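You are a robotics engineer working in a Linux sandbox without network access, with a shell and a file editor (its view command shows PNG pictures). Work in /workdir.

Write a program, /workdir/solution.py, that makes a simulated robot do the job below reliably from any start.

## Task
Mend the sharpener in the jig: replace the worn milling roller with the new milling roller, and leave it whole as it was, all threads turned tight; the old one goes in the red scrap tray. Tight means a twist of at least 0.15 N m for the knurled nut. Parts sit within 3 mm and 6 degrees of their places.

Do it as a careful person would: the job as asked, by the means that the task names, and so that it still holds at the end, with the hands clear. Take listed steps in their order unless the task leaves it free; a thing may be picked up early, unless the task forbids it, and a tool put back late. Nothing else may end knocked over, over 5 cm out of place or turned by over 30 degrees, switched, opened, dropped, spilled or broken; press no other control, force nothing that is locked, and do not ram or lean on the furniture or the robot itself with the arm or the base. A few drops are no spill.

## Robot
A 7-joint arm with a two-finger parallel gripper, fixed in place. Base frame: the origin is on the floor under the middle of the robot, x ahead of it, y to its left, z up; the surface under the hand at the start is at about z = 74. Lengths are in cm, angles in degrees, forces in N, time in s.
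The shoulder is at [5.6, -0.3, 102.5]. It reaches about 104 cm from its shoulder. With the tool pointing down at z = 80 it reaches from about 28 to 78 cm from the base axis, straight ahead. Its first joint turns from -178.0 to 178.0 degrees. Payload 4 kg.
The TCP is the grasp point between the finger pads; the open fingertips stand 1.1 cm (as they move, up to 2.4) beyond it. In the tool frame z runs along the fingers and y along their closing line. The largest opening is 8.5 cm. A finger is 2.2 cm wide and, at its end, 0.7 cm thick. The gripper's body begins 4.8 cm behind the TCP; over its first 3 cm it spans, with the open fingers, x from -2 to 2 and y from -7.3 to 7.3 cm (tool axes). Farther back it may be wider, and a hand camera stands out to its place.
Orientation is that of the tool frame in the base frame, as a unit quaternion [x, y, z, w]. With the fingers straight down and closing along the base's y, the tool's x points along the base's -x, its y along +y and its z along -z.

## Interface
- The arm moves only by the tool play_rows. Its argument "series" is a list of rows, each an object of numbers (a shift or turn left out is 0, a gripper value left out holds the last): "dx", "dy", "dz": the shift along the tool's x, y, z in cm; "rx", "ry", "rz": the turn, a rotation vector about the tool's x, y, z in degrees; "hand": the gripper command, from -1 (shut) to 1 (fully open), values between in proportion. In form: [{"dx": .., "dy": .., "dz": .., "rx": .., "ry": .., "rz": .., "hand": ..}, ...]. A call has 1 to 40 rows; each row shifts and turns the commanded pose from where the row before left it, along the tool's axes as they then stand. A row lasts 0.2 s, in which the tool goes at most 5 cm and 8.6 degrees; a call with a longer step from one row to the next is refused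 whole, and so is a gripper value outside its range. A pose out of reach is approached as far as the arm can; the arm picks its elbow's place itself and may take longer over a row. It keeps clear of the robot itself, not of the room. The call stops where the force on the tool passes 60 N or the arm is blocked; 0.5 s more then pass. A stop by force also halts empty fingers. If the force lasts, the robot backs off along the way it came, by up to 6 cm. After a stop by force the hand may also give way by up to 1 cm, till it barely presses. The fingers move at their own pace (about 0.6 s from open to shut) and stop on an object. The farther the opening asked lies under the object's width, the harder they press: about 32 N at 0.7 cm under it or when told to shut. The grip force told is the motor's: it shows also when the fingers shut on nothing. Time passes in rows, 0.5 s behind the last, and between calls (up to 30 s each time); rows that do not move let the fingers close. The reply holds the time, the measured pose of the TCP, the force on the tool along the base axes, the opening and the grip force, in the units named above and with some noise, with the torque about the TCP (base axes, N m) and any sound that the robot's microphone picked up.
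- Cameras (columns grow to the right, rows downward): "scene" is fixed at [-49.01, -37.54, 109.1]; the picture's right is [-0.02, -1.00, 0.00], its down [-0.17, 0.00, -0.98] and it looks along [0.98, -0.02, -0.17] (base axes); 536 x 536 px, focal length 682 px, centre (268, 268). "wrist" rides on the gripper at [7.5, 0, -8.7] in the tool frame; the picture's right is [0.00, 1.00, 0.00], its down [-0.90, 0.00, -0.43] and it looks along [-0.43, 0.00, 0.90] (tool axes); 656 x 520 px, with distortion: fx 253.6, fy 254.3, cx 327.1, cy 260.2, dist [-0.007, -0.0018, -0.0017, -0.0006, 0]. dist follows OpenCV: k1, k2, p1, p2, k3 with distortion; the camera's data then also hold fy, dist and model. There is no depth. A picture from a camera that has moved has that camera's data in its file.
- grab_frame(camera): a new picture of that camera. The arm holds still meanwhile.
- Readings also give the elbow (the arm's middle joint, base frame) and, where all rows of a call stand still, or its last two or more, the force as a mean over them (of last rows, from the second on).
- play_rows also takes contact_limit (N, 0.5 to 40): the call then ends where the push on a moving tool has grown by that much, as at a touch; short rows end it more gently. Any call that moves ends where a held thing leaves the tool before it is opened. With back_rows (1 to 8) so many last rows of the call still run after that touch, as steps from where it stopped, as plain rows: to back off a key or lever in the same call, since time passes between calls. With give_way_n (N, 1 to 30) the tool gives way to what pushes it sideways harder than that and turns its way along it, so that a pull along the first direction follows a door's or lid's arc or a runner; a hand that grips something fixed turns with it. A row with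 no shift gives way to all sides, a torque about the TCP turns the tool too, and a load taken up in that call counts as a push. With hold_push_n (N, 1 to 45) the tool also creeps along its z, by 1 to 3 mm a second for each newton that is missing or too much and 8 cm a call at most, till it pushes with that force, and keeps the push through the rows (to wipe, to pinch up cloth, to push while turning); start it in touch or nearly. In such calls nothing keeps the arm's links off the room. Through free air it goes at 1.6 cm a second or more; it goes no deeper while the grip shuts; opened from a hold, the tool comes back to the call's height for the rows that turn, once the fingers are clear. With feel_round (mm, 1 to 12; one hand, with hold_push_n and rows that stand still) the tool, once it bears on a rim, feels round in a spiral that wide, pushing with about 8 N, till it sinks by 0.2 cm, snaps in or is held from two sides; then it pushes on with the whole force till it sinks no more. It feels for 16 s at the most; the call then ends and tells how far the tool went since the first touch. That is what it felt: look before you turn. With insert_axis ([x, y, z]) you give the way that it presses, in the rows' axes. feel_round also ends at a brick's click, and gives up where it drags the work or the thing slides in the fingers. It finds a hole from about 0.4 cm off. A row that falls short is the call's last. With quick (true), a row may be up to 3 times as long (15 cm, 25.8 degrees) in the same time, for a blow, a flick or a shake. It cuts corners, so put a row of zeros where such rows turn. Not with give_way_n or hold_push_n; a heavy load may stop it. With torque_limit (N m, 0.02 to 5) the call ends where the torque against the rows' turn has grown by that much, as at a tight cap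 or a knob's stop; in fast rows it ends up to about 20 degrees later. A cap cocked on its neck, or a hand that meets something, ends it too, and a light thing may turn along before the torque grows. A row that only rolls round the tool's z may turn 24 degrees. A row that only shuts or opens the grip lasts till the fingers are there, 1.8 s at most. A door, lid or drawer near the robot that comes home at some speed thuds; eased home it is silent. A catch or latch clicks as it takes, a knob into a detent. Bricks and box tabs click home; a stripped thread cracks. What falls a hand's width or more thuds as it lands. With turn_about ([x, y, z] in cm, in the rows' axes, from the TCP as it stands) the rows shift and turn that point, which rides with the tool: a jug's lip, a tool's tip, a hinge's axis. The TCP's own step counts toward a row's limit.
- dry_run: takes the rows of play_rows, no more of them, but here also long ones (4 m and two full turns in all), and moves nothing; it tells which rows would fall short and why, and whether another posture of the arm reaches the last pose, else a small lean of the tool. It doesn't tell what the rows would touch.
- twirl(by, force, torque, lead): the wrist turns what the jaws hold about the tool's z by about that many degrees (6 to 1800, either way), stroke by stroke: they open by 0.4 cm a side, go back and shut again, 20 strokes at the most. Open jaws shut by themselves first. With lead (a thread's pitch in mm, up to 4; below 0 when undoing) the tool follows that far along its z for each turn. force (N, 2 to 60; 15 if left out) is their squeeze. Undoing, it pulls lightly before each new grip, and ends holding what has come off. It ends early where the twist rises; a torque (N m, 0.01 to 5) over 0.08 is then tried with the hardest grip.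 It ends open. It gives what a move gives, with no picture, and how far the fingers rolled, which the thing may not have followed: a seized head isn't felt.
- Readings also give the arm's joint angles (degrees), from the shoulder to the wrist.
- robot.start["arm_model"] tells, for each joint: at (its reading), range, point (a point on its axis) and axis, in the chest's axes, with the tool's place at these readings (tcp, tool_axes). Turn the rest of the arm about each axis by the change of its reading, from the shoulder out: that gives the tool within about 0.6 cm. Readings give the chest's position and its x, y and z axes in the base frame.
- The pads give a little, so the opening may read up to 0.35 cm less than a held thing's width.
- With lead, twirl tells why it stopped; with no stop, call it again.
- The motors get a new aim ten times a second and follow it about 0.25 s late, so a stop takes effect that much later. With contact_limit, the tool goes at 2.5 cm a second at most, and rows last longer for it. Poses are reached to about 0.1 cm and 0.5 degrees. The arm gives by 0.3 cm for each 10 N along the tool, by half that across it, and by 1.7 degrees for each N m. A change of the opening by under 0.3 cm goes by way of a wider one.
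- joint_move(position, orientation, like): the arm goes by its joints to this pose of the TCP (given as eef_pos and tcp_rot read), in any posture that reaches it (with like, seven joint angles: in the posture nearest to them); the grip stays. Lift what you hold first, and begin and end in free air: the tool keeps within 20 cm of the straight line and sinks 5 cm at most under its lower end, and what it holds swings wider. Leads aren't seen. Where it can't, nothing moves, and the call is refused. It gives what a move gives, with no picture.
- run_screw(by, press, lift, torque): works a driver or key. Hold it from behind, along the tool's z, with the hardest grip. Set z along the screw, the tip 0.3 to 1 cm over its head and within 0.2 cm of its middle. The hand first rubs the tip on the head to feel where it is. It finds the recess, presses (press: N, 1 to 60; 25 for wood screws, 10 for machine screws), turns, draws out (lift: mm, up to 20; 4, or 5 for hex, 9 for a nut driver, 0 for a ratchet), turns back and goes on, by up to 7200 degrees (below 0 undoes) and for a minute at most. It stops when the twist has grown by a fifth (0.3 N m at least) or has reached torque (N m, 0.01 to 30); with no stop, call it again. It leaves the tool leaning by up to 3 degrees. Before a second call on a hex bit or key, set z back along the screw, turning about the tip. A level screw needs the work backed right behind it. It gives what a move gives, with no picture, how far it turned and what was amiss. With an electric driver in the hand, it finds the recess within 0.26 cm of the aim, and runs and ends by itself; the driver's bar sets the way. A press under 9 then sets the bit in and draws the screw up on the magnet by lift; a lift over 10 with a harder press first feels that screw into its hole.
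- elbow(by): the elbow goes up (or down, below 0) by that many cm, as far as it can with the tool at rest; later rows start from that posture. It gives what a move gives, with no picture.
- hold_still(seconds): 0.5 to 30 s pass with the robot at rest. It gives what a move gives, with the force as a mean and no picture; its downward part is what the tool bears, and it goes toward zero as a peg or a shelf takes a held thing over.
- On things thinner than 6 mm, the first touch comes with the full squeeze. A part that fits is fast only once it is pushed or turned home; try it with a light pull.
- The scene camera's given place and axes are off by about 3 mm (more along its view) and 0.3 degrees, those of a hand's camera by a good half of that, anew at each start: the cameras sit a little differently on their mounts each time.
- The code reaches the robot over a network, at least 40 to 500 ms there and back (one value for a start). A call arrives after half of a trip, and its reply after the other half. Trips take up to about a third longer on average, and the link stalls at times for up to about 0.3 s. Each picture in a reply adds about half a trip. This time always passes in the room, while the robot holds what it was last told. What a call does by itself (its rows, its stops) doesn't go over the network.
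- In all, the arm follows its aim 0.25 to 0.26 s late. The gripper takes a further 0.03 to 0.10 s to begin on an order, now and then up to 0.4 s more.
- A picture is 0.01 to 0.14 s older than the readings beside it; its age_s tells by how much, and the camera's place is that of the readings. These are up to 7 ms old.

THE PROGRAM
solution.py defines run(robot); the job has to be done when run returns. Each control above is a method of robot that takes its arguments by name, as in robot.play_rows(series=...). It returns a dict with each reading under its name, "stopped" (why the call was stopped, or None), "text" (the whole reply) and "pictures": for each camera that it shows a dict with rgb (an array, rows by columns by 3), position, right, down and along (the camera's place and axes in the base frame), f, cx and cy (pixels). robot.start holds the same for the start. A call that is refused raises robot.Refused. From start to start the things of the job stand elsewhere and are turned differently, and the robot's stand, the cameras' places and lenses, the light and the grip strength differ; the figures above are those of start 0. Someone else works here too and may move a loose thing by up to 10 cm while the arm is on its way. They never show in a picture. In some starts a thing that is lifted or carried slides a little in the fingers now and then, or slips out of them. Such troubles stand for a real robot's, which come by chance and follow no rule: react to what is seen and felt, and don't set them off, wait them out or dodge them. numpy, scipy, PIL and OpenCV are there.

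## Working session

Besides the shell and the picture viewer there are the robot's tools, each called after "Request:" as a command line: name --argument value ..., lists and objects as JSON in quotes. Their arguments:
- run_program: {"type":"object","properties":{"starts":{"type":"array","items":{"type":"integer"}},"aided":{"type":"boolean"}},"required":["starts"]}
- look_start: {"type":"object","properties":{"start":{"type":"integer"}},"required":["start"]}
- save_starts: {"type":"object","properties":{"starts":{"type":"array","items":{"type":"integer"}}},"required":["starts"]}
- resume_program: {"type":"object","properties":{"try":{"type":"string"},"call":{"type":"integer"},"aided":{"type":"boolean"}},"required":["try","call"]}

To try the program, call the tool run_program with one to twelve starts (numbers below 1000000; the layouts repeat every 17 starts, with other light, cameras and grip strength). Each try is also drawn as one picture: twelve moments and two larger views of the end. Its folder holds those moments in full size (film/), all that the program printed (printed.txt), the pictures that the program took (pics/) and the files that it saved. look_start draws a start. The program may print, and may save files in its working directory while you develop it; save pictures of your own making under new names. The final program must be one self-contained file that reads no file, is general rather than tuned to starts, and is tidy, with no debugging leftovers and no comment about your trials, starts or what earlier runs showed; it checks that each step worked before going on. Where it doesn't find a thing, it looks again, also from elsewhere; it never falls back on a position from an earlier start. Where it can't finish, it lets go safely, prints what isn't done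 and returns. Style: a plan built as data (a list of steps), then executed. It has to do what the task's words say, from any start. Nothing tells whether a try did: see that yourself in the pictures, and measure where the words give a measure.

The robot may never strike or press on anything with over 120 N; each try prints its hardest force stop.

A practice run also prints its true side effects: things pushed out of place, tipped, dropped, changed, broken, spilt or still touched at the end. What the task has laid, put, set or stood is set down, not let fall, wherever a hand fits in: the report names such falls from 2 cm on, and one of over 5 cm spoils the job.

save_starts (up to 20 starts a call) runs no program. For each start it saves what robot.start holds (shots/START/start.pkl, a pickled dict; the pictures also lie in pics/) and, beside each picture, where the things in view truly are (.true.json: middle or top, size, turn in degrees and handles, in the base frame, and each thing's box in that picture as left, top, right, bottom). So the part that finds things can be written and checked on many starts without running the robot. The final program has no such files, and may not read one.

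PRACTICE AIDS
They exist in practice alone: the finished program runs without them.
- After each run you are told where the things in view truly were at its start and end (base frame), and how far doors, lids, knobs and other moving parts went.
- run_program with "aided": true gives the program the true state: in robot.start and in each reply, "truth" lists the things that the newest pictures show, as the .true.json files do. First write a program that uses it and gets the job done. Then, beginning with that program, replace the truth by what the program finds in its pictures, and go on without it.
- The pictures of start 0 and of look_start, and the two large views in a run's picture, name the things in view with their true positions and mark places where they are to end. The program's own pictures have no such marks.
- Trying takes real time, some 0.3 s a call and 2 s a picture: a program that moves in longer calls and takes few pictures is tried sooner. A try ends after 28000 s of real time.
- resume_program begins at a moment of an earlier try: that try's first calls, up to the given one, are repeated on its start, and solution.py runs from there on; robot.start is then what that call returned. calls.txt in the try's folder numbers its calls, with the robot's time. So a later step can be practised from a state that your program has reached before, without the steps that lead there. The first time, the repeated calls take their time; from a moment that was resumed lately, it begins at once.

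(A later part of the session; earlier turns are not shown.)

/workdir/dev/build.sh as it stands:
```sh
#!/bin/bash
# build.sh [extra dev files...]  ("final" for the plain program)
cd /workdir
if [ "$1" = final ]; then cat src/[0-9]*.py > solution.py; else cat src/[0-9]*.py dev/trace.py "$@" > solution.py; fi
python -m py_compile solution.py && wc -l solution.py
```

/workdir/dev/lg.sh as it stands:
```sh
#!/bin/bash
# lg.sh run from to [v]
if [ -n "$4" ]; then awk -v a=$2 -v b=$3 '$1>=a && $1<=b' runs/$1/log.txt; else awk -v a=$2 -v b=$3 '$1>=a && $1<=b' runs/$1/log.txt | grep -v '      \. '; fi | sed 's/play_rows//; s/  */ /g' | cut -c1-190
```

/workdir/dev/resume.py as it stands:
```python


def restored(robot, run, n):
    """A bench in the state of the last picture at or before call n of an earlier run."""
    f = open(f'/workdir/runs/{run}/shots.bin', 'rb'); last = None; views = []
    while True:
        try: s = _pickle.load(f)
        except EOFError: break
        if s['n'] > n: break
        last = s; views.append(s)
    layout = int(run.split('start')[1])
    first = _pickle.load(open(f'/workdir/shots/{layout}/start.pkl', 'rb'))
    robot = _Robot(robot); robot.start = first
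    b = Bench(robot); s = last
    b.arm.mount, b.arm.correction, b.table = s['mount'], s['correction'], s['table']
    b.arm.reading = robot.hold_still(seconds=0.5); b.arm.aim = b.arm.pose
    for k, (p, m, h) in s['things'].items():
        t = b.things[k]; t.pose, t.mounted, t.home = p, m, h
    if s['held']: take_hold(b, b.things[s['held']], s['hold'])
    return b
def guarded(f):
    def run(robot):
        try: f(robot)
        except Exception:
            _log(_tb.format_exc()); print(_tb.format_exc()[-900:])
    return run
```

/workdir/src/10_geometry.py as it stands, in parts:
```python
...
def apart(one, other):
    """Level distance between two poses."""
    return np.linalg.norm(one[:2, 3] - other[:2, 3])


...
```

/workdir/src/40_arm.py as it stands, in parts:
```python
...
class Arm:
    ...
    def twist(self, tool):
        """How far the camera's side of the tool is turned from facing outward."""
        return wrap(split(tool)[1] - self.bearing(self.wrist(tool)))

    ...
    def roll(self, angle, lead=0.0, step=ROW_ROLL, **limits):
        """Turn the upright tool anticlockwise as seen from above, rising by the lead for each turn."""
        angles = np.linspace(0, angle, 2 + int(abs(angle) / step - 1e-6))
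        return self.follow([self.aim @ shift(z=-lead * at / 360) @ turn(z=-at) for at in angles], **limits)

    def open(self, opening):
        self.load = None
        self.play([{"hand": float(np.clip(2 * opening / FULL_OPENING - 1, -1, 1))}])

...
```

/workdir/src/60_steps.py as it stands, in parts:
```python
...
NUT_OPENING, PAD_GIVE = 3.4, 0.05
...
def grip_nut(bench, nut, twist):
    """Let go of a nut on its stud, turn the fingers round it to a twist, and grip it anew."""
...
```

View /workdir/start0/pics/000_scene.png

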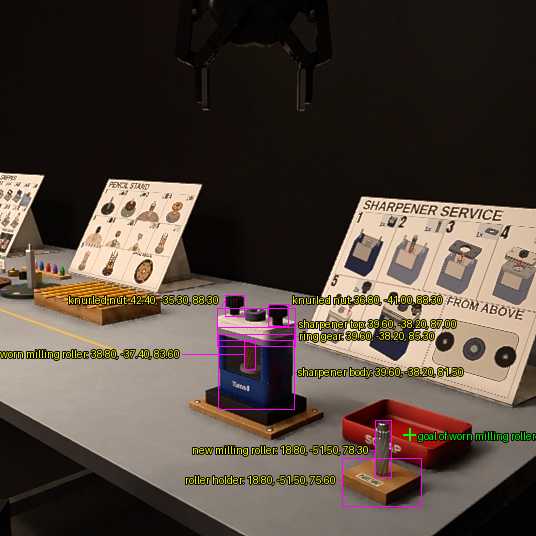

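```bash
cd /workdir; ls runs/ | tail -15; ls runs/017_start1; cat dev/core.py; dev/lg.sh 017_start1 0 420 | head -150
```

```text
015_start8
015_start9
016_start8
017_start1
017_start10
017_start12
017_start13
017_start14
017_start15
017_start16
017_start2
017_start3
017_start4
017_start7
017_start8
calls.txt
film
film.png
log.txt
pics
printed.txt
shots.bin
solution.py
import glob,pickle,sys,time
exec(compile(''.join(open(f).read() for f in sorted(glob.glob('/workdir/src/[0-9]*.py'))),'core','exec'))
np.set_printoptions(suppress=True,precision=2,linewidth=200)
def tool_of(p,R):
    T=np.eye(4); T[:3,:3]=R; T[:3,3]=p; return T
def start_mount(n):
    s=pickle.load(open(f'/workdir/shots/{n}/start.pkl','rb'))
    return inverse(tool_of(s['eef_pos'],Rotation.from_quat(s['tcp_rot']).as_matrix()))@camera_pose(s['pictures']['wrist'])
def draw(view,items,others=(),centre=None,half=110,s=3,text='',hand=False):
    c=np.array([328,290]) if centre is None else view.project(np.array(centre)[None])[0].astype(int)
    c=np.clip(c,half,view.size-half); l,t=c-half
    im=cv2.resize(view.picture['rgb'][t:t+2*half,l:l+2*half,::-1],None,fx=s,fy=s,interpolation=cv2.INTER_CUBIC)
    im=(255*(im/255.)**0.7).astype(np.uint8)
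    def dot(u,col):
        u=(u-[l,t]+0.5)*s-0.5; cv2.circle(im,(int(u[0]*16),int(u[1]*16)),14,col,-1,cv2.LINE_AA,4)
    items=list(items)
    for i,(sh,P) in enumerate(items):
        p,n=view.edges(sh,P,without(items,i)+list(others)); o=view.match(p,n,1.5)
        for u,k in zip(view.project(p),o): dot(u,(0,255,0) if abs(k)<1 else (0,0,255))
    if hand:
        p,_=view.fingers.edges(apply(inverse(view.tool),view.camera[:3,3]))
        for u in view.project(apply(view.tool,p)): dot(u,(255,255,0))
    cv2.putText(im,text,(4,14),0,0.5,(0,255,255),1,cv2.LINE_AA)
    return im
def sheet(ims,cols,out='/tmp/a.png'):
    ims=list(ims)+[np.zeros_like(ims[0])]*(-len(ims)%cols)
    cv2.imwrite(out,np.vstack([np.hstack(ims[i:i+cols]) for i in range(0,len(ims),cols)]))
 0 0.0 ===== survey the sharpener
 1 0.0 SEARCH sharpener [ 36.14 -61.68 74. ]
 3 3.7 rate sharpener 1 views 10 guesses [0.78 0.78 0.78 0.78 0.78 0.54 0.31 0.3 0.28 0.24] [ 42.73 -41.83 74. ] t0.0 y44.9 tone [0.13 0.51] 
 7 26.9 rate sharpener 2 views 1 guesses [0.29] [ 42.9 -41.8 74. ] t0.0 y44.8 tone [0.13 0.87] 
 7 26.9 rate sharpener 2 views 4 guesses [0.45 0.44 0.44 0.27] [ 43.13 -42.01 74. ] t0.0 y45.1 tone [0.13 0.88] 
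 7 26.9 recognise sharpener True cpu 2.5
 17 43.4 examine [ 43.09 -41.72 74. ] t0.0 y-135.1 in jig [-0.01 -0.01] corr [0.1 0.2 0.05] [-0.1 0.19 0.09] ERR [-0.01 -0.02 0.05] true tilt 0 dyaw -0.1 {'body': 0.02, 'first ': 0.79, 'seco
 17 43.4 examine [ 43.09 -41.72 74. ] t0.0 y-135.1 in jig [-0.01 -0.01] corr [0.1 0.2 0.05] [-0.1 0.19 0.1 ] ERR [-0.01 -0.02 0.05] true tilt 0 dyaw -0.1 {'body': 0.02, 'first ': 0.79, 'seco
 23 62.8 push True short by [ 0.04 -0.06 1.44]
 25 66.8 examine [ 43.09 -41.72 73.99] t0.0 y-135.1 in jig [-0.01 -0.01] corr [0.1 0.19 0.06] [-0.1 0.19 0.11] ERR [-0.01 -0.02 0.04] true tilt 0 dyaw -0.1 {'body': 0.02, 'first ': 0.79, 'se
 25 66.8 ===== find the tray and the new roller
 26 68.5 SEARCH scrap tray [ 43.09 -41.72 81.54]
 28 70.6 rate scrap tray 1 views 10 guesses [0.68 0.68 0.68 0.68 0.68 0.68 0.68 0.68 0.68 0.36] [ 33.12 -60.27 73.99] t0.0 y45.1 tone [0.84 0.08] ERR [-0.08 -0.17 -0.06] true tilt 0 dyaw 0.1
 32 84.8 rate scrap tray 2 views 1 guesses [0.74] [ 33.2 -60.09 73.99] t0.0 y44.9 tone [0.7 0.14] ERR [-0. 0.01 -0.06] true tilt 0 dyaw -0.1
 32 84.8 recognise scrap tray True cpu 0.1
 32 84.8 SEARCH roller holder [ 43.09 -41.72 81.54]
 34 87.5 rate roller holder 1 views 10 guesses [0.72 0.72 0.42] [ 23.78 -54.35 73.99] t0.0 y77.9 tone [0.5 0.59] ERR [-0.02 -0.05 -0.01] true tilt 0 dyaw -0.1
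 38 95.8 rate roller holder 2 views 1 guesses [0.96] [ 23.78 -54.35 73.99] t0.0 y78.4 tone [0.47 0.92] ERR [-0.02 -0.05 -0.01] true tilt 0 dyaw 0.4
 38 95.8 recognise roller holder True cpu 0.1
 38 95.8 ===== take off the first nut
 44 107.7 examine [ 43.1 -41.72 73.99] t0.0 y-135.1 in jig [-0.01 0.02] corr [0.1 0.19 0.06] [-0.1 0.19 0.11] ERR [ 0. -0.02 0.04] true tilt 0 dyaw -0.1 {'body': 0.0, 'first ': 0.83, 'second
 87 217.2 push False short by [-0.04 -0. 0.09]
 87 217.2 PUT first nut [ 33.19 -31.81 73.99] t0.0 y-135.0
 92 230.4 grip first nut moved [-0.01 0.01 0.03] tip 0.1 support 0.51 ERR [ 0.03 -0.01 0.07] true tilt 0
 98 239.1 push True short by [-0.02 0.08 0.64]
 105 251.3 rate first nut 2 views 1 guesses [0.82] [ 33.12 -31.8 73.99] t0.0 y90.3 tone [0.18 0.31] ERR [-0.08 -0.1 -0.01] true tilt 0
 105 251.3 recognise first nut True cpu 0.1
 105 251.3 ===== take off the second nut
 111 261.5 examine [ 43.09 -41.76 73.99] t0.0 y-134.5 in jig [0.01 0.02] corr [0.1 0.19 0.06] [-0.1 0.19 0.11] ERR [-0.01 -0.06 0.04] true tilt 0 dyaw -0.5 {'body': 0.55, 'second': 0.74, 'to
 155 374.9 push False short by [ 0.03 -0.03 0.18]
 155 374.9 PUT second nut [ 38.85 -29. 73.99] t0.0 y-135.0
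 160 388.0 grip second nut moved [-0.04 -0. 0.19] tip 0.1 support 0.62 ERR [-0. -0.17 -0.15] true tilt 0
 166 396.8 push True short by [-0.07 -0.15 0.46]
 173 408.7 rate second nut 2 views 1 guesses [0.83] [ 38.72 -29.07 73.99] t0.0 y90.2 tone [0.18 0.32] ERR [ 0.02 -0.07 -0.01] true tilt 0
 173 408.7 recognise second nut True cpu 0.1
 173 408.7 ===== take off the top
 179 419.0 examine [ 43.08 -41.76 73.99] t0.0 y-135.1 in jig [0.04 0.03] corr [0.1 0.19 0.06] [-0.1 0.19 0.11] ERR [-0.02 0.04 0.04] true tilt 0 dyaw -0.1 {'body': 0.48, 'top': 0.86, 'ring g
 179 419.0 plan top 8 goals [ 43.08 -41.76 87.83] lean 0 twist 93 cpu 0.0
 179 419.0 PICK top
 187 433.8 push False short by [ 0.01 -0.03 0.08]
 187 433.8 PUT top [ 54.38 -27.56 73.99] t0.0 y-134.9
 192 447.0 grip top moved [ 0.01 -0. 0. ] tip 0.1 support 0.79 ERR [-0.03 0.02 0.05] true tilt 0 dyaw 0.4
 196 453.9 push True short by [ 0.02 -0.02 0.66]
 203 464.4 rate top 2 views 1 guesses [0.91] [ 54.4 -27.6 73.99] t0.0 y-135.1 tone [0.11 1.42] ERR [-0. -0. -0.01] true tilt 0 dyaw -0.1
 203 464.4 recognise top True cpu 0.1
 203 464.4 ===== take off the ring gear
 209 475.3 examine [ 43. -41.75 73.99] t0.0 y-135.2 in jig [ 0.07 -0.04] corr [0.1 0.19 0.06] [-0.1 0.19 0.11] ERR [-0.1 -0.05 0.04] true tilt 0 dyaw -0.2 {'body': 0.41, 'ring g': 0.78}
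 209 475.3 plan ring gear 6 goals [ 43. -41.75 86.97] lean 0 twist 93 cpu 0.0
 209 475.3 PICK ring gear
 218 491.1 push False short by [ 0.14 -0.04 0.07]
 218 491.1 PUT ring gear [ 45.9 -21.93 73.99] t0.0 y-134.9
 223 504.9 grip ring gear moved [-0.03 0. -0.01] tip 0.2 support 0.67 ERR [-0.09 -0.05 0.04] true tilt 0 dyaw -0.2
 230 514.5 push True short by [-0.12 0. 0.63]
 237 525.3 rate ring gear 2 views 1 guesses [0.67] [ 45.74 -21.94 73.99] t0.0 y-134.8 tone [0.05 0.9 ] ERR [-0.06 -0.04 -0.01] true tilt 0 dyaw 0.2
 237 525.3 rate ring gear 2 views 4 guesses [0.67 0.67 0.67 0.65] [ 45.74 -21.94 73.99] t0.0 y45.2 tone [0.05 0.9 ] ERR [-0.06 -0.04 -0.01] true tilt 0 dyaw 0.2
 237 525.3 recognise ring gear True cpu 1.0
 237 525.3 ===== find the worn roller
 241 534.6 examine [ 43.09 -41.74 73.99] t0.0 y-135.2 in jig [0.01 0.01] corr [0.1 0.19 0.06] [-0.1 0.19 0.11] ERR [-0.01 -0.04 0.04] true tilt 0 dyaw -0.2 {'body': 0.7}
 241 534.6 rate worn roller 2 views 2 guesses [0.77] [ 42.29 -41. 80.69] t0.0 y-136.5 tone [0.72 0.18] ERR [-0.01 -0. -0.01] true tilt 0
 241 534.6 ===== put the worn roller in the tray
 245 541.8 rate scrap tray 2 views 1 guesses [0.73] [ 33.19 -60.07 73.99] t0.0 y44.9 tone [0.71 0.13] ERR [-0.01 0.03 -0.06] true tilt 0 dyaw -0.1
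 245 541.8 recognise scrap tray True cpu 0.1
 249 548.7 examine [ 43.08 -41.75 73.99] t0.0 y-135.0 in jig [0.02 0.01] corr [0.1 0.19 0.06] [-0.1 0.19 0.11] ERR [-0.02 -0.05 0.04] true tilt 0 dyaw -0.0 {'body': 0.68, 'worn r': 0.71}
 249 548.7 plan worn roller 3 goals [ 42.3 -40.98 87.56] lean 0 twist 140 cpu 0.0
 249 548.7 PICK worn roller
 258 565.8 push False short by [ 0.06 -0.08 0.01]
 258 565.8 PUT worn roller [ 33.19 -60.07 74.39] t0.0 y44.9
 262 579.0 grip worn roller moved [-0.05 0.03 0. ] tip 0.4 support 0.63 ERR [-0.03 -0.08 0.02] true tilt 1
 269 588.7 push True short by [ 0. -0.05 0.66]
 276 600.6 rate scrap tray 2 views 1 guesses [0.73] [ 33.19 -60.06 73.99] t0.0 y44.9 tone [0.72 0.11] ERR [-0.01 0.04 -0.06] true tilt 0 dyaw -0.1
 276 600.6 recognise scrap tray True cpu 0.1
 280 606.6 rate worn roller 2 views 1 guesses [0.68] [ 33.23 -60.1 74.39] t0.0 y-44.6 tone [0.87 0.18] ERR [ 0.03 0. -0.01] true tilt 0
 280 606.6 rate worn roller 2 views 10 guesses [0.69 0.68 0.67 0.58 0.56 0.51 0.36 0.26 0.24 0.19] [ 33.23 -60.11 74.39] t0.0 y-3.0 tone [0.87 0.18] ERR [ 0.03 -0.01 -0.01] true tilt 0
 280 606.6 recognise worn roller True cpu 2.2
 280 606.6 ===== put in the new roller
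 286 620.2 examine [ 43.09 -41.73 73.99] t0.0 y-134.9 in jig [0. 0.02] corr [0.1 0.19 0.06] [-0.1 0.19 0.11] ERR [-0.01 0.07 0.04] true tilt 0 dyaw 0.1 {'body': 0.7}
 290 627.2 rate roller holder 2 views 1 guesses [0.93] [ 23.8 -54.35 73.99] t0.0 y78.5 tone [0.48 0.94] ERR [-0. -0.05 -0.01] true tilt 0 dyaw 0.5
 290 627.2 recognise roller holder True cpu 0.1
 293 632.2 rate new roller 2 views 1 guesses [0.64] [ 23.85 -54.27 75.39] t0.0 y77.1 tone [0.22 0.85] ERR [ 0.05 0.03 -0.01] true tilt 0
 293 632.2 rate new roller 2 views 10 guesses [0.72 0.66 0.6 0.58 0.43 0.4 0.26] [ 21.21 -56.88 74.71] t90.2 y-12.2 tone [0.43 1. ] ERR [-1.98 0.25 -3.6 ] true tilt 0
 293 632.2 recognise new roller True cpu 1.8
 293 632.2 plan new roller 1 goals [ 23.85 -54.27 82.26] lean 0 twist -133 cpu 0.0
 293 632.2 PICK new roller
 298 643.5 rate new roller 3 views 1 guesses [0.58] [ 23.78 -54.32 75.39] t0.0 y126.5 tone [0.24 0.75] ERR [-0.02 -0.02 -0.01] true tilt 0
 305 654.7 push False short by [-0.09 0.16 0.13]
 305 654.7 PUT new roller [ 42.32 -40.95 80.69] t0.0 y-134.9
 309 663.4 grip new roller moved [-0.05 -0.01 -0.02] tip 0.2 support 0.67 ERR [-0.03 0.06 0.05] true tilt 1
 319 683.0 push True short by [ 0. -0.05 0.67]
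 319 683.0 SEATED new roller after 1 pushes; off [ 0. -0.05 0.02]
 326 695.8 rate new roller 2 views 1 guesses [0.53] [ 42.27 -41.03 80.69] t0.0 y149.0 tone [0.11 0.58] ERR [-0.03 -0.03 -0.01] true tilt 0
 326 695.8 rate new roller 2 views 10 guesses [0.59 0.53 0.46 0.38 0.27 0.27 0.03] [ 40.53 -37.85 74.46] t10.4 y0.7 tone [0.38 0.83] ERR [-1.53 2.68 -6.29] true tilt 0
 326 695.8 recognise new roller True cpu 2.8
 326 695.8 ===== put on the ring gear
 332 709.9 examine [ 43.1 -41.76 73.99] t0.0 y-135.0 in jig [0.02 0.05] corr [0.1 0.19 0.06] [-0.1 0.19 0.11] ERR [0. 0.04 0.04] true tilt 0 dyaw 0.0 {'body': 0.68, 'new ro': 0.62}
 336 717.0 rate ring gear 2 views 1 guesses [0.69] [ 45.73 -21.92 73.99] t0.0 y-134.9 tone [0.05 0.9 ] ERR [-0.07 -0.02 -0.01] true tilt 0 dyaw 0.1
 336 717.0 rate ring gear 2 views 4 guesses [0.69 0.69 0.69 0.63] [ 45.73 -21.92 73.99] t0.0 y45.1 tone [0.05 0.9 ] ERR [-0.07 -0.02 -0.01] true tilt 0 dyaw 0.1
 336 717.0 recognise ring gear True cpu 1.0
 336 717.0 plan ring gear 1 goals [ 45.73 -21.92 76.07] lean 0 twist -106 cpu 0.0
 336 717.0 PICK ring gear
 340 733.1 rate ring gear 3 views 1 guesses [0.65] [ 45.75 -21.91 73.99] t0.0 y-135.0 tone [0.05 0.89] ERR [-0.05 -0.01 -0.01] true tilt 0 dyaw 0.0
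 347 744.4 push False short by [ 0.07 -0.07 0.1 ]
 347 744.4 PUT ring gear [ 43.1 -41.76 84.89] t0.0 y-135.0
 351 751.3 grip ring gear moved [-0.03 0. 0.03] tip 0.0 support 0.80 ERR [-0.05 0.04 -0.01] true tilt 0 dyaw 0.1
 359 767.6 push True short by [-0. -0.04 0.6 ]
 359 767.6 SEATED ring gear after 1 pushes; off [-0. -0.04 -0.05]
 366 777.9 rate ring gear 2 views 1 guesses [0.78] [ 43.06 -41.82 84.91] t0.4 y-135.1 tone [0.05 0.76] ERR [-0.03 -0.02 0.01] true tilt 0 dyaw -0.1
 366 777.9 recognise ring gear True cpu 0.1
 366 777.9 ===== put on the top
 372 789.2 examine [ 43.05 -41.82 73.99] t0.0 y-135.0 in jig [0.09 0.04] corr [0.1 0.19 0.06] [-0.1 0.19 0.11] ERR [-0.05 -0.02 0.04] true tilt 0 dyaw -0.0 {'body': 0.49, 'ring g': 0.77, 'ne
 376 796.0 rate top 2 views 1 guesses [0.91] [ 54.38 -27.6 73.99] t0.0 y-135.1 tone [0.11 1.42] ERR [-0.02 -0. -0.01] true tilt 0 dyaw -0.1
 376 796.0 recognise top True cpu 0.1
 376 796.0 plan top 1 goals [ 54.38 -27.6 76.13] lean 0 twist -105 cpu 0.0
 376 796.0 PICK top
 380 810.9 rate top 3 views 1 guesses [0.86] [ 54.4 -27.56 73.99] t0.0 y-135.1 tone [0.12 1.38] ERR [ 0. 0.04 -0.01] true tilt 0 dyaw -0.1
 388 823.1 push False short by [-0.01 0.02 0.07]
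 388 823.1 PUT top [ 43.05 -41.82 85.69] t0.0 y-135.0
 392 829.8 grip top moved [-0.02 0. 0.03] tip 0.2 support 0.78 ERR [ 0.03 0.01 -0.06] true tilt 0 dyaw 0.1
 399 842.4 push True short by [0.04 0.01 1.83]
 400 851.1 wiggle
 403 857.0 push True short by [0. 0.02 0.63]
 403 857.0 SEATED top after 2 pushes; off [ 0. 0.02 -0.02]
 410 867.1 rate top 2 views 1 guesses [0.86] [ 43.06 -41.8 85.7 ] t1.3 y-135.0 tone [0.12 1.27] ERR [-0.02 -0.02 -0. ] true tilt 0 dyaw -0.0
 410 867.1 recognise top True cpu 0.1
 410 867.1 ===== screw on the first nut
 416 878.3 examine [ 43.05 -41.84 73.99] t0.0 y-135.1 in jig [0.09 0.06] corr [0.1 0.19 0.06] [-0.1 0.19 0.11] ERR [-0.05 -0.04 0.04] true tilt 0 dyaw -0.1 {'body': 0.53, 'top': 0.86, 'ring 
 420 886.4 rate first nut 2 views 1 guesses [0.84] [ 33.15 -31.79 73.99] t0.0 y89.5 tone [0.18 0.3 ] ERR [-0.05 -0.09 -0.01] true tilt 0
 420 886.4 recognise first nut True cpu 0.1
 420 886.4 plan first nut 1 goals [ 33.15 -31.79 77.76] lean 0 twist 127 cpu 0.0
 420 886.4 PICK first nut
```

```bash
cd /workdir; grep -n "TIGHTEN" runs/017_start*/log.txt | cut -c1-120; n=$(grep -m1 TIGHTEN runs/017_start1/log.txt | awk '{print $1}'); dev/lg.sh 017_start1 $((n-100)) $n v | awk '{ $6=$6; print }' | sed 's/\[[^]]*\] j7/j7/' | cut -c1-130 | head -120
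```

```text
runs/017_start1/log.txt:588: 538 1100.8   TIGHTEN first nut 0.258 twist 96
runs/017_start1/log.txt:734: 677 1356.0   TIGHTEN second nut 0.235 twist 90
runs/017_start10/log.txt:654: 601 1197.3   TIGHTEN first nut 0.178 twist 25
runs/017_start10/log.txt:763: 709 1324.9   TIGHTEN first nut 0.217 twist 25
runs/017_start10/log.txt:974: 910 1674.5   TIGHTEN second nut 0.173 twist 24
runs/017_start10/log.txt:1070:1005 1790.5   TIGHTEN second nut 0.203 twist 25
runs/017_start12/log.txt:622: 580 1218.4   TIGHTEN first nut 0.193 twist 25
runs/017_start12/log.txt:802: 754 1535.2   TIGHTEN second nut 0.148 twist 25
runs/017_start12/log.txt:887: 838 1644.3   TIGHTEN second nut 0.150 twist 25
runs/017_start12/log.txt:975: 925 1755.9   TIGHTEN second nut 0.170 twist 25
runs/017_start12/log.txt:998: 947 1785.5   TIGHTEN second nut 0.270 twist 135
runs/017_start13/log.txt:630: 596 1127.8   TIGHTEN first nut 0.202 twist 24
runs/017_start13/log.txt:818: 776 1425.7   TIGHTEN second nut 0.218 twist 25
runs/017_start15/log.txt:651: 607 1206.5   TIGHTEN first nut 0.223 twist 55
runs/017_start15/log.txt:841: 791 1505.7   TIGHTEN second nut 0.212 twist 24
runs/017_start3/log.txt:667: 614 1271.6   TIGHTEN first nut 0.190 twist 25
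runs/017_start3/log.txt:864: 805 1596.7   TIGHTEN second nut 0.190 twist 25
438 923.5 . 1 j7 -136 F [-0.3 0.3 -0.5] tz -0.01 w 2.58 g 39
439 924.5 . 1 {'contact_limit': 3.0} j7 -136 F [ 0.3 -0.13 0.35] tz 0.03 w 2.58 g 39
440 925.8 . 3 j7 -136 F [0. 0.15 0.06] tz 0.03 w 2.58 g 40
441 928.8 . 16 {'contact_limit': 3.0} j7 -137 F [-0.3 0.5 0.1] tz 0.00 w 2.58 g 39 stopped in row 12: the force on the tool change
442 930.3 . 4 j7 -137 F [1.82 0.08 2.08] tz -0.01 w 2.58 g 39
442 930.3 push True short by [0.02 0.08 0.86]
442 930.3 SEATED first nut after 1 pushes; off [0.02 0.08 0.21]
443 931.6 . 1 j7 -137 F [0.63 0.09 0.91] tz 0.01 w 4.12 g 0
444 933.9 . 8 j7 -136 F [-0.9 -0.3 -0.2] tz 0.01 w 4.12 g 0
445 936.4 . 9 j7 -81 F [ 0.5 0.3 -1. ] tz 0.03 w 4.12 g 0
447 941.0 . 18 j7 48 F [ 0. -0.2 0. ] tz 0.00 w 4.12 g 0
448 941.0 rate first nut 2 views 1 guesses [0.76] [ 45.75 -38.99 87.64] t4.6 y118.3 tone [0.22 0.09] ERR [-0.07 -0.04 -0.06] true 
448 941.0 recognise first nut True cpu 0.1
449 944.1 . 10 j7 113 F [ 0.1 1.1 -0.4] tz 0.01 w 4.12 g 0
450 945.5 . 1 j7 113 F [-0.03 0.07 0.11] tz 0.01 w 4.03 g 0
451 946.3 . 1 j7 112 F [0.8 0.8 0.6] tz -0.01 w 4.03 g 0
452 948.6 . 8 {'contact_limit': 7.0} j7 110 F [-0.1 -0.5 0.3] tz 0.01 w 4.03 g 0
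453 949.9 . 1 j7 110 F [-0.11 -0.01 -0.22] tz -0.01 w 3.42 g 0
454 950.8 . 1 j7 110 F [0.1 0. 0.25] tz -0.02 w 3.42 g 0
455 951.7 . 1 j7 111 F [ 0.1 0.2 -0.4] tz 0.00 w 3.42 g 0
456 952.8 . 1 j7 111 F [1.47 0.28 0.18] tz 0.00 w 2.48 g 36
457 957.6 . 12 {'torque_limit': 0.1} j7 -110 F [1.8 2.8 0.4] tz -0.03 w 2.48 g 37
458 958.7 . 1 j7 -110 F [0.46 0.67 0.04] tz 0.02 w 3.44 g 0
459 963.4 . 12 j7 110 F [ 0.2 -0.1 -0.3] tz 0.01 w 3.44 g 0
460 964.3 . 1 j7 110 F [-0.6 0.4 -0.6] tz 0.00 w 3.44 g 0
461 965.4 . 1 j7 110 F [0.62 0.34 0.31] tz 0.01 w 2.47 g 35
462 970.2 . 12 {'torque_limit': 0.1} j7 -108 F [2.2 1.9 1. ] tz 0.02 w 2.47 g 35
463 971.3 . 1 j7 -108 F [0.34 0.32 0.44] tz 0.02 w 3.36 g 0
464 976.1 . 12 j7 109 F [ 0.7 0.1 -0.5] tz -0.01 w 3.36 g 0
465 977.7 . 1 j7 109 F [-0.48 -0.06 0.32] tz 0.01 w 2.47 g 43
466 982.6 . 12 {'torque_limit': 0.1} j7 -111 F [1.7 1.4 0.9] tz -0.02 w 2.47 g 43
467 983.6 . 1 j7 -111 F [0.49 0.44 0.4 ] tz -0.01 w 3.44 g 0
468 988.4 . 12 j7 110 F [-0.9 0. 0.3] tz 0.00 w 3.44 g 0
469 989.3 . 1 j7 110 F [ 0.5 -0.3 -0.1] tz -0.01 w 3.44 g 0
470 990.4 . 1 j7 110 F [ 0.14 -0.33 0.29] tz -0.01 w 2.49 g 36
471 995.2 . 12 {'torque_limit': 0.1} j7 -108 F [ 2.1 1.7 -0.1] tz 0.01 w 2.49 g 37
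472 996.2 . 1 j7 -108 F [0.56 0.67 0.06] tz -0.02 w 3.40 g 0
473 1001.0 . 12 j7 109 F [-0.2 -0.6 -0.2] tz 0.02 w 3.40 g 0
474 1002.3 . 1 j7 108 F [ 1.43 0.22 -0.01] tz -0.02 w 2.49 g 43
475 1007.2 . 12 {'torque_limit': 0.1} j7 -110 F [0.5 0.4 0. ] tz 0.02 w 2.49 g 43
476 1008.3 . 1 j7 -110 F [ 0.05 -0.03 -0.04] tz 0.01 w 3.35 g 0
477 1013.1 . 12 j7 109 F [-0.3 0.2 -0.3] tz 0.01 w 3.35 g 0
478 1014.0 . 1 j7 109 F [0.1 0.4 0. ] tz -0.01 w 3.35 g 0
479 1015.1 . 1 j7 110 F [ 0.72 -0.44 1.39] tz 0.01 w 2.47 g 36
480 1019.8 . 12 {'torque_limit': 0.1} j7 -108 F [3.2 1.7 0.5] tz 0.04 w 2.47 g 36
481 1020.9 . 1 j7 -108 F [0.42 0.41 0.23] tz -0.01 w 3.42 g 0
482 1025.7 . 12 j7 109 F [-0.8 -0.4 0.4] tz -0.01 w 3.42 g 0
483 1026.8 . 1 j7 109 F [ 0.39 -0.13 -0.33] tz 0.02 w 2.47 g 35
484 1031.6 . 12 {'torque_limit': 0.1} j7 -110 F [0.5 1.4 1.2] tz -0.04 w 2.47 g 35
485 1032.7 . 1 j7 -110 F [0.48 0.45 0.49] tz 0.03 w 3.40 g 0
486 1037.4 . 12 j7 109 F [ 0.2 1.4 -0.1] tz 0.04 w 3.40 g 0
487 1038.3 . 1 j7 109 F [-0.3 0.1 -0.1] tz 0.01 w 3.40 g 0
488 1039.4 . 1 j7 110 F [1.6 0.04 0.45] tz 0.01 w 2.47 g 36
489 1042.3 . 12 {'torque_limit': 0.1} j7 7 F [-0.6 0.6 1. ] tz -0.03 w 2.47 g 35 stopped in row 7: the torque grew by the amount a
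490 1043.4 . 1 j7 8 F [ 0.3 0.47 -0.03] tz -0.01 w 3.40 g 0
491 1046.2 . 7 j7 113 F [ 0.3 -0.1 0.2] tz 0.01 w 3.40 g 0
492 1047.3 . 1 j7 113 F [-0.05 -0.19 0.95] tz 0.01 w 2.53 g 36
493 1048.5 . hold_still 0 {'seconds': 0.5} j7 113 F [ 0.08 -0.64 1.17] tz -0.04 w 2.53 g 36
494 1049.7 . hold_still 0 {'seconds': 0.5} j7 113 F [-0.02 -0.78 1.1 ] tz -0.01 w 2.53 g 36
495 1050.9 . hold_still 0 {'seconds': 0.5} j7 113 F [ 0.29 -0.87 1.21] tz -0.03 w 2.53 g 35
496 1052.0 . hold_still 0 {'seconds': 0.5} j7 113 F [ 0.02 -0.74 1.06] tz 0.00 w 2.53 g 35
497 1053.1 . 2 j7 108 F [-0.2 -1.4 0.5] tz 0.11 w 2.48 g 36
498 1054.2 . 2 j7 104 F [ 0.8 -0.5 0.5] tz 0.17 w 2.48 g 35
499 1055.4 . hold_still 0 {'seconds': 0.5} j7 104 F [0.07 0.01 0.01] tz 0.04 w 2.48 g 35
500 1056.6 . hold_still 0 {'seconds': 0.5} j7 104 F [ 0.06 -0.11 0.09] tz 0.01 w 2.48 g 35
501 1057.8 . hold_still 0 {'seconds': 0.5} j7 104 F [-0.07 -0.19 0.44] tz 0.01 w 2.48 g 36
502 1058.9 . hold_still 0 {'seconds': 0.5} j7 104 F [ 0.28 -0.19 0.02] tz 0.01 w 2.48 g 35
503 1060.0 . 2 j7 99 F [ 0.9 -0.6 -1.2] tz 0.11 w 2.48 g 35
504 1061.1 . 2 j7 95 F [ 0.7 -2.9 -1.5] tz 0.19 w 2.48 g 34
505 1062.3 . hold_still 0 {'seconds': 0.5} j7 95 F [-0.08 -1.89 -2.91] tz 0.12 w 2.48 g 35
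506 1063.5 . hold_still 0 {'seconds': 0.5} j7 94 F [-0.04 -1.09 -2.62] tz 0.07 w 2.48 g 35
507 1064.7 . hold_still 0 {'seconds': 0.5} j7 94 F [ 0.03 -1.09 -2.91] tz 0.05 w 2.48 g 35
508 1065.8 . hold_still 0 {'seconds': 0.5} j7 94 F [-0.16 -1.32 -2.92] tz 0.09 w 2.48 g 35
509 1066.9 . 2 j7 90 F [ 2.8 -0.2 -0.2] tz 0.26 w 2.48 g 36
510 1068.1 . hold_still 0 {'seconds': 0.5} j7 90 F [2.24 0.54 0.12] tz 0.07 w 2.48 g 43
511 1069.3 . hold_still 0 {'seconds': 0.5} j7 90 F [2.54 0.88 0.1 ] tz 0.10 w 2.48 g 43
512 1070.5 . hold_still 0 {'seconds': 0.5} j7 90 F [2.07 0.68 0.02] tz 0.07 w 2.48 g 44
513 1071.6 . hold_still 0 {'seconds': 0.5} j7 90 F [ 2.49 1.11 -0.05] tz 0.05 w 2.48 g 43
514 1072.7 . 2 j7 86 F [ 1.8 -0.2 0.5] tz 0.27 w 2.48 g 43
515 1073.9 . hold_still 0 {'seconds': 0.5} j7 86 F [ 2.61 0.49 -0.18] tz 0.16 w 2.48 g 44
516 1075.1 . hold_still 0 {'seconds': 0.5} j7 86 F [2.53 0.41 0.12] tz 0.10 w 2.48 g 43
517 1076.3 . hold_still 0 {'seconds': 0.5} j7 86 F [2.65 0.44 0.14] tz 0.10 w 2.48 g 44
518 1077.6 . hold_still 0 {'seconds': 0.5} j7 86 F [2.73 0.49 0.22] tz 0.08 w 2.48 g 43
519 1078.7 . 2 j7 82 F [ 1. -0.6 0.8] tz 0.30 w 2.48 g 43
520 1079.9 . hold_still 0 {'seconds': 0.5} j7 82 F [ 1.18 -0.57 0.23] tz 0.15 w 2.48 g 43
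521 1081.0 . hold_still 0 {'seconds': 0.5} j7 82 F [ 1.05 -0.15 -0.33] tz 0.10 w 2.48 g 44
522 1082.2 . hold_still 0 {'seconds': 0.5} j7 82 F [ 0.95 -0.13 0.12] tz 0.11 w 2.48 g 43
523 1083.4 . hold_still 0 {'seconds': 0.5} j7 82 F [ 1.18 -0.26 0.31] tz 0.11 w 2.48 g 44
524 1084.5 . 2 j7 77 F [ 2.8 -1. 0.6] tz 0.39 w 2.48 g 44
525 1085.7 . hold_still 0 {'seconds': 0.5} j7 77 F [ 2.65 -0.7 1.96] tz 0.17 w 2.48 g 43
526 1086.8 . hold_still 0 {'seconds': 0.5} j7 77 F [ 2.27 -0.34 1.97] tz 0.15 w 2.48 g 43
527 1088.0 . hold_still 0 {'seconds': 0.5} j7 77 F [ 2.53 -0.5 1.76] tz 0.11 w 2.48 g 43
528 1089.2 . hold_still 0 {'seconds': 0.5} j7 77 F [ 2.72 -0.26 2.07] tz 0.11 w 2.48 g 44
529 1090.3 . 2 j7 73 F [3.5 0.4 1.8] tz 0.36 w 2.48 g 43
530 1091.5 . hold_still 0 {'seconds': 0.5} j7 73 F [ 2.79 -0.06 1.62] tz 0.22 w 2.48 g 43
531 1092.7 . hold_still 0 {'seconds': 0.5} j7 72 F [ 2.83 -0.15 1.98] tz 0.21 w 2.48 g 44
532 1093.8 . hold_still 0 {'seconds': 0.5} j7 72 F [ 2.8 -0.17 1.52] tz 0.20 w 2.48 g 44
533 1095.0 . hold_still 0 {'seconds': 0.5} j7 72 F [ 2.91 -0.27 1.84] tz 0.14 w 2.48 g 44
534 1096.1 . 2 j7 69 F [ 2.5 -1.3 2.4] tz 0.49 w 2.48 g 43
535 1097.3 . hold_still 0 {'seconds': 0.5} j7 68 F [ 2.71 -0.58 2.09] tz 0.39 w 2.48 g 44
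536 1098.5 . hold_still 0 {'seconds': 0.5} j7 68 F [ 3.2 -0.66 1.88] tz 0.27 w 2.48 g 43
537 1099.6 . hold_still 0 {'seconds': 0.5} j7 68 F [ 2.79 -0.22 2.48] tz 0.18 w 2.48 g 44
538 1100.8 . hold_still 0 {'seconds': 0.5} j7 68 F [ 2.75 -0.35 2.35] tz 0.11 w 2.48 g 44
538 1100.8 TIGHTEN first nut 0.258 twist 96
```

```bash
cd /workdir; grep -l "twirl" runs/*/solution.py | head; grep -h "twirl" runs/*/calls.txt | head -20; grep -h -i "twirl\|stroke" runs/00*/printed.txt | head -20 | cut -c1-400
```

```text
runs/003_start0/solution.py
25 82.0 s twirl
27 152.4 s twirl
25 twirl {'by': -720, 'lead': -1, 'force': 15} | time_s: 82.0 eef_pos: [36.81, -41.0, 90.86] force: [-0.2, 0.1, -0.4] mean force: [0.07, -0.06, -0.02] torque: [0.0, -0.01, -0.01] width: 3.79 grasp_force: 0.0 joint angles: [-64.9, 36.0, -20.0, 84.8, 13.9, 61.1, 86.8] fingers rolled: -720.0 strokes: 5 yaw 45.0 
27 twirl {'by': -720, 'lead': -1, 'force': 15} | time_s: 152.4 eef_pos: [36.76, -41.04, 91.12] force: [0.4, 0.3, 0.1] mean force: [0.07, -0.14, -0.06] torque: [-0.01, 0.02, -0.01] width: 3.79 grasp_force: 0.0 joint angles: [-64.6, 35.6, -19.2, 84.7, 13.1, 61.3, 87.6] fingers rolled: -720.0 strokes: 6 yaw 45.0 
```

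```bash
cd /workdir; for s in 3 10 12 13 15; do echo "== $s"; grep -m2 "torque grew" runs/017_start$s/log.txt | cut -c1-170; done
cat > dev/e2.py <<'EOF'


@guarded
def run(robot):
    b = restored(robot, RUN, CALL); arm = b.arm; robot = arm.robot
    nut = min((b.things['first nut'], b.things['second nut']), key=lambda n: apart(b.body.pose @ n.home, arm.pose))
    def profile(sign, count, tw, label):
        grip_nut(b, nut, tw); out = []
        for _ in range(count):
            arm.roll(sign * 5, step=2.5); out.append('%.2f' % arm.reading['torque'][2])
        print(label, 'g%.0f' % arm.reading['grasp_force'], ' '.join(out))
    arm.open(NUT_OPENING); arm.roll(60 - arm.twist(arm.aim))
    for tq in (0.2, 0.3):
        r = robot.twirl(by=360, force=15, torque=tq, lead=1.0); arm.reading = r; arm.aim = arm.pose
        print('twirl', tq, r['stopped'], '|', {k: v for k, v in r.items() if k not in ('pictures', 'truth', 'text', 'chest axes', 'chest position', 'elbow', 'joint angles', 'tcp_rot', 'eef_pos', 'force', 'stopped')})
        profile(1, 16, -40, 'undo')
    profile(-1, 30, 100, 'do')
    profile(1, 20, -40, 'undo')
EOF
(echo "RUN, CALL = '017_start1', 489"; cat dev/e2.py) > /tmp/e2.py; dev/build.sh dev/resume.py /tmp/e2.py
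```

```text
== 3
 523 1159.5      . play_rows 12 {'torque_limit': 0.1} [ 35.3  -42.38  90.82] j7 0 F [ 2.  -1.   0.9] tz -0.11 w 2.46 g 28 stopped in row 8: the torque grew by the amount 
 698 1462.5      . play_rows 12 {'torque_limit': 0.1} [ 29.72 -48.06  90.84] j7 10 F [ 1.4 -0.8 -0.4] tz -0.08 w 2.50 g 31 stopped in row 7: the torque grew by the amount
== 10
 506 1083.6      . play_rows 12 {'torque_limit': 0.1} [ 45.92 -45.91  90.68] j7 -9 F [-0.2  0.4  0. ] tz -0.13 w 2.49 g 22 stopped in row 8: the torque grew by the amount
 606 1204.1      . play_rows 12 {'torque_limit': 0.1} [ 45.92 -45.92  90.86] j7 113 F [0.3 1.3 1.8] tz -0.14 w 2.61 g 22 stopped in row 1: the torque grew by the amount a
== 12
 484 1093.9      . play_rows 12 {'torque_limit': 0.1} [ 38.89 -53.03  90.78] j7 3 F [-0.8 -1.5  0.2] tz 0.05 w 2.48 g 26 stopped in row 7: the torque grew by the amount a
 667 1423.1      . play_rows 12 {'torque_limit': 0.1} [ 33.24 -58.72  90.76] j7 -4 F [ 0.6 -0.5 -0.4] tz -0.12 w 2.61 g 26 stopped in row 8: the torque grew by the amount
== 13
 501 1023.7      . play_rows 12 {'torque_limit': 0.1} [ 49.43 -49.48  90.81] j7 -5 F [1.2 1.  1.3] tz -0.07 w 2.48 g 44 stopped in row 8: the torque grew by the amount as
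 680 1318.4      . play_rows 12 {'torque_limit': 0.1} [ 43.8 -55.1  90.7] j7 -5 F [ 1.2 -1.   0.4] tz -0.05 w 2.60 g 40 stopped in row 8: the torque grew by the amount as
== 15
 525 1113.8      . play_rows 12 {'torque_limit': 0.1} [ 38.87 -53.09  90.79] j7 2 F [ 1.2 -0.2  1. ] tz -0.09 w 2.46 g 32 stopped in row 7: the torque grew by the amount 
 695 1399.4      . play_rows 12 {'torque_limit': 0.1} [ 33.26 -58.72  90.8 ] j7 1 F [ 1.6 -0.9  0.1] tz 0.00 w 2.58 g 35 stopped in row 7: the torque grew by the amount a
1528 solution.py
```

Request:
resume_program --try "017_start1" --call 489

```text
start 1: the program ran to its end; ended at 1179 s after 100 calls; force stops 0; side effects: sm nut0 is still touched; picture: runs/018_start1/film.png
truly, at the start (base frame, cm): new milling roller middle [23.8, -54.3, 78.3], turned -102.0 degrees; ring gear middle [43.1, -41.7, 85.3], turned -135.0 degrees; sharpener top middle [43.1, -41.7, 87.0], turned -135.0 degrees; knurled nut middle [46.0, -38.9, 88.3], turned -135.0 degrees; knurled nut middle [40.3, -44.5, 88.3], turned -135.0 degrees; worn milling roller middle [42.4, -40.9, 83.6], turned -135.0 degrees; red scrap tray top [33.2, -60.1, 74.4], turned -135.0 degrees; sharpener body middle [43.1, -41.7, 81.5], turned -135.0 degrees
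truly, at the end (base frame, cm): new milling roller middle [42.3, -41.0, 83.6], turned -78.0 degrees; ring gear middle [43.1, -41.8, 85.3], turned -134.0 degrees; sharpener top middle [43.1, -41.9, 87.0], turned -134.0 degrees; knurled nut middle [45.9, -39.0, 88.4], turned 83.0 degrees; knurled nut middle [38.7, -29.0, 75.2], turned 14.0 degrees; worn milling roller middle [33.2, -60.1, 77.3], turned -153.0 degrees; sharpener body middle [43.1, -41.8, 81.6], turned -134.0 degrees; scrap tray middle [33.2, -60.1, 75.4], turned -135.0 degrees; roller holder middle [23.9, -54.3, 75.6], turned -102.0 degrees; leaflet middle [72.5, -56.3, 87.3], turned -147.0 degrees
twirl 0.2 the twist at the wrist rose to the torque asked for | {'time_s': 1058.5, 'mean force': [0.02, 0.53, -0.07], 'torque': [0.01, 0.01, 0.0], 'width': 3.82, 'grasp_force': 0.0, 'fingers rolled': 11.0, 'strokes': 2}
undo g38 -0.11 -0.23 -0.19 -0.14 -0.16 -0.11 -0.03 -0.06 -0.05 -0.03 -0.04 -0.03 0.01 0.03 0.01 -0.03
twirl 0.3 the twist at the wrist rose to the torque asked for | {'time_s': 1094.0, 'mean force': [-0.22, 0.12, -0.04], 'torque': [-0.03, 0.0, -0.02], 'width': 3.76, 'grasp_force': 0.1, 'fingers rolled': 71.0, 'strokes': 3}
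undo g36 -0.32 -0.30 -0.21 -0.03 -0.27 -0.51 -0.37 -0.32 -0.24 -0.22 -0.23 -0.22 -0.13 -0.09 -0.08 -0.06
do g44 0.02 0.10 0.13 0.13 0.19 0.29 0.28 0.29 0.44 0.36 0.33 0.29 0.19 0.10 0.50 0.42 0.52 0.53 0.70 0.57 0.44 0.42 0.27 0.21 0.22 0.53 0.61 0.51 0.36 0.34
undo g37 -0.20 -0.10 -0.32 -0.47 -0.43 -0.40 -0.26 -0.25 -0.17 -0.11 -0.30 -0.50 -0.52 -0.49 -0.34 -0.25 -0.25 -0.22 -0.12 -0.15
```

```bash
cd /workdir; for s in 3 10 12 13 15; do echo "== $s"; awk '/play_rows 2  /{ for(i=1;i<=NF;i++) if($i=="tz") {s=s" "$(i+1); g=$(i+5)} } /torque grew/{s=""} /TIGHTEN/{print "g" g, s; s=""}' runs/017_start$s/log.txt; done
```

```text
== 3
g34  0.10 0.13 0.14 0.17 0.10 0.15 0.23 0.26 0.34 0.34 0.41 0.43 0.38 0.34 0.28 0.19 0.14 0.07 0.38 0.44 0.46 0.32 0.25 0.18
g29  0.07 0.18 0.16 0.19 0.21 0.32 0.36 0.37 0.36 0.32 0.28 0.24 0.20 0.10 0.20 0.43 0.33 0.18 0.19 0.21 0.15 -0.01 0.28 0.49
== 10
g24  0.09 0.15 0.25 0.21 0.21 0.16 0.08 0.08 0.27 0.35 0.37 0.40 0.28 0.28 0.25 0.17 0.13 0.04 0.23 0.35 0.29 0.30 0.23 0.20
g25  0.20 0.21 0.11 0.07 0.29 0.36 0.31 0.29 0.25 0.16 0.14 0.09 0.29 0.37 0.33 0.28 0.21 0.18 0.11 0.22 0.43 0.32 0.30 0.28
g22  0.10 0.08 0.06 0.10 0.22 0.23 0.22 0.28 0.35 0.44 0.28 0.32 0.24 0.19 0.15 0.09 0.16 0.41 0.29 0.28 0.25 0.19 0.16 0.02
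g21  0.15 0.09 0.14 0.38 0.22 0.20 0.20 0.14 0.07 0.01 0.24 0.38 0.29 0.16 0.21 0.19 0.05 0.05 0.34 0.27 0.23 0.20 0.21 0.09
== 12
g26  0.03 0.11 0.10 0.20 0.25 0.31 0.27 0.31 0.33 0.30 0.26 0.21 0.11 0.11 0.03 0.24 0.36 0.19 0.20 0.18 0.17 0.12 0.09 0.31
g26  0.10 0.13 0.17 0.18 0.25 0.22 0.24 0.10 0.11 0.02 0.29 0.31 0.36 0.28 0.24 0.23 0.19 0.12 -0.03 0.26 0.37 0.27 0.26 0.16
g26  0.23 0.15 0.17 0.15 0.05 0.20 0.25 0.34 0.29 0.23 0.12 0.12 0.00 0.27 0.28 0.29 0.26 0.19 0.11 0.04 0.12 0.33 0.30 0.27
g27  0.37 0.37 0.29 0.17 0.16 0.11 0.14 0.42 0.32 0.23 0.22 0.16 0.11 0.04 0.30 0.37 0.32 0.29 0.26 0.18 0.09 0.11 0.39 0.27
g26  0.15 0.41
== 13
g39  0.06 0.03 0.10 0.06 0.20 0.20 0.25 0.27 0.36 0.37 0.38 0.52 0.46 0.39 0.33 0.25 0.25 0.14 0.14 0.41 0.54 0.39 0.27 0.27
g39  0.12 0.15 0.10 0.18 0.26 0.28 0.30 0.31 0.10 0.09 0.23 0.24 0.42 0.48 0.51 0.39 0.29 0.28 0.24 0.12 0.11 0.47 0.51 0.45
== 15
g33  0.12 0.13 0.19 0.19 0.23 0.30 0.37 0.34 0.42 0.48 0.40 0.37 0.28 0.23 0.12 0.08 0.34 0.47
g34  0.09 0.12 0.15 0.19 0.29 0.33 0.39 0.51 0.50 0.46 0.45 0.38 0.34 0.21 0.13 0.26 0.47 0.38 0.45 0.34 0.25 0.20 0.06 0.34
```

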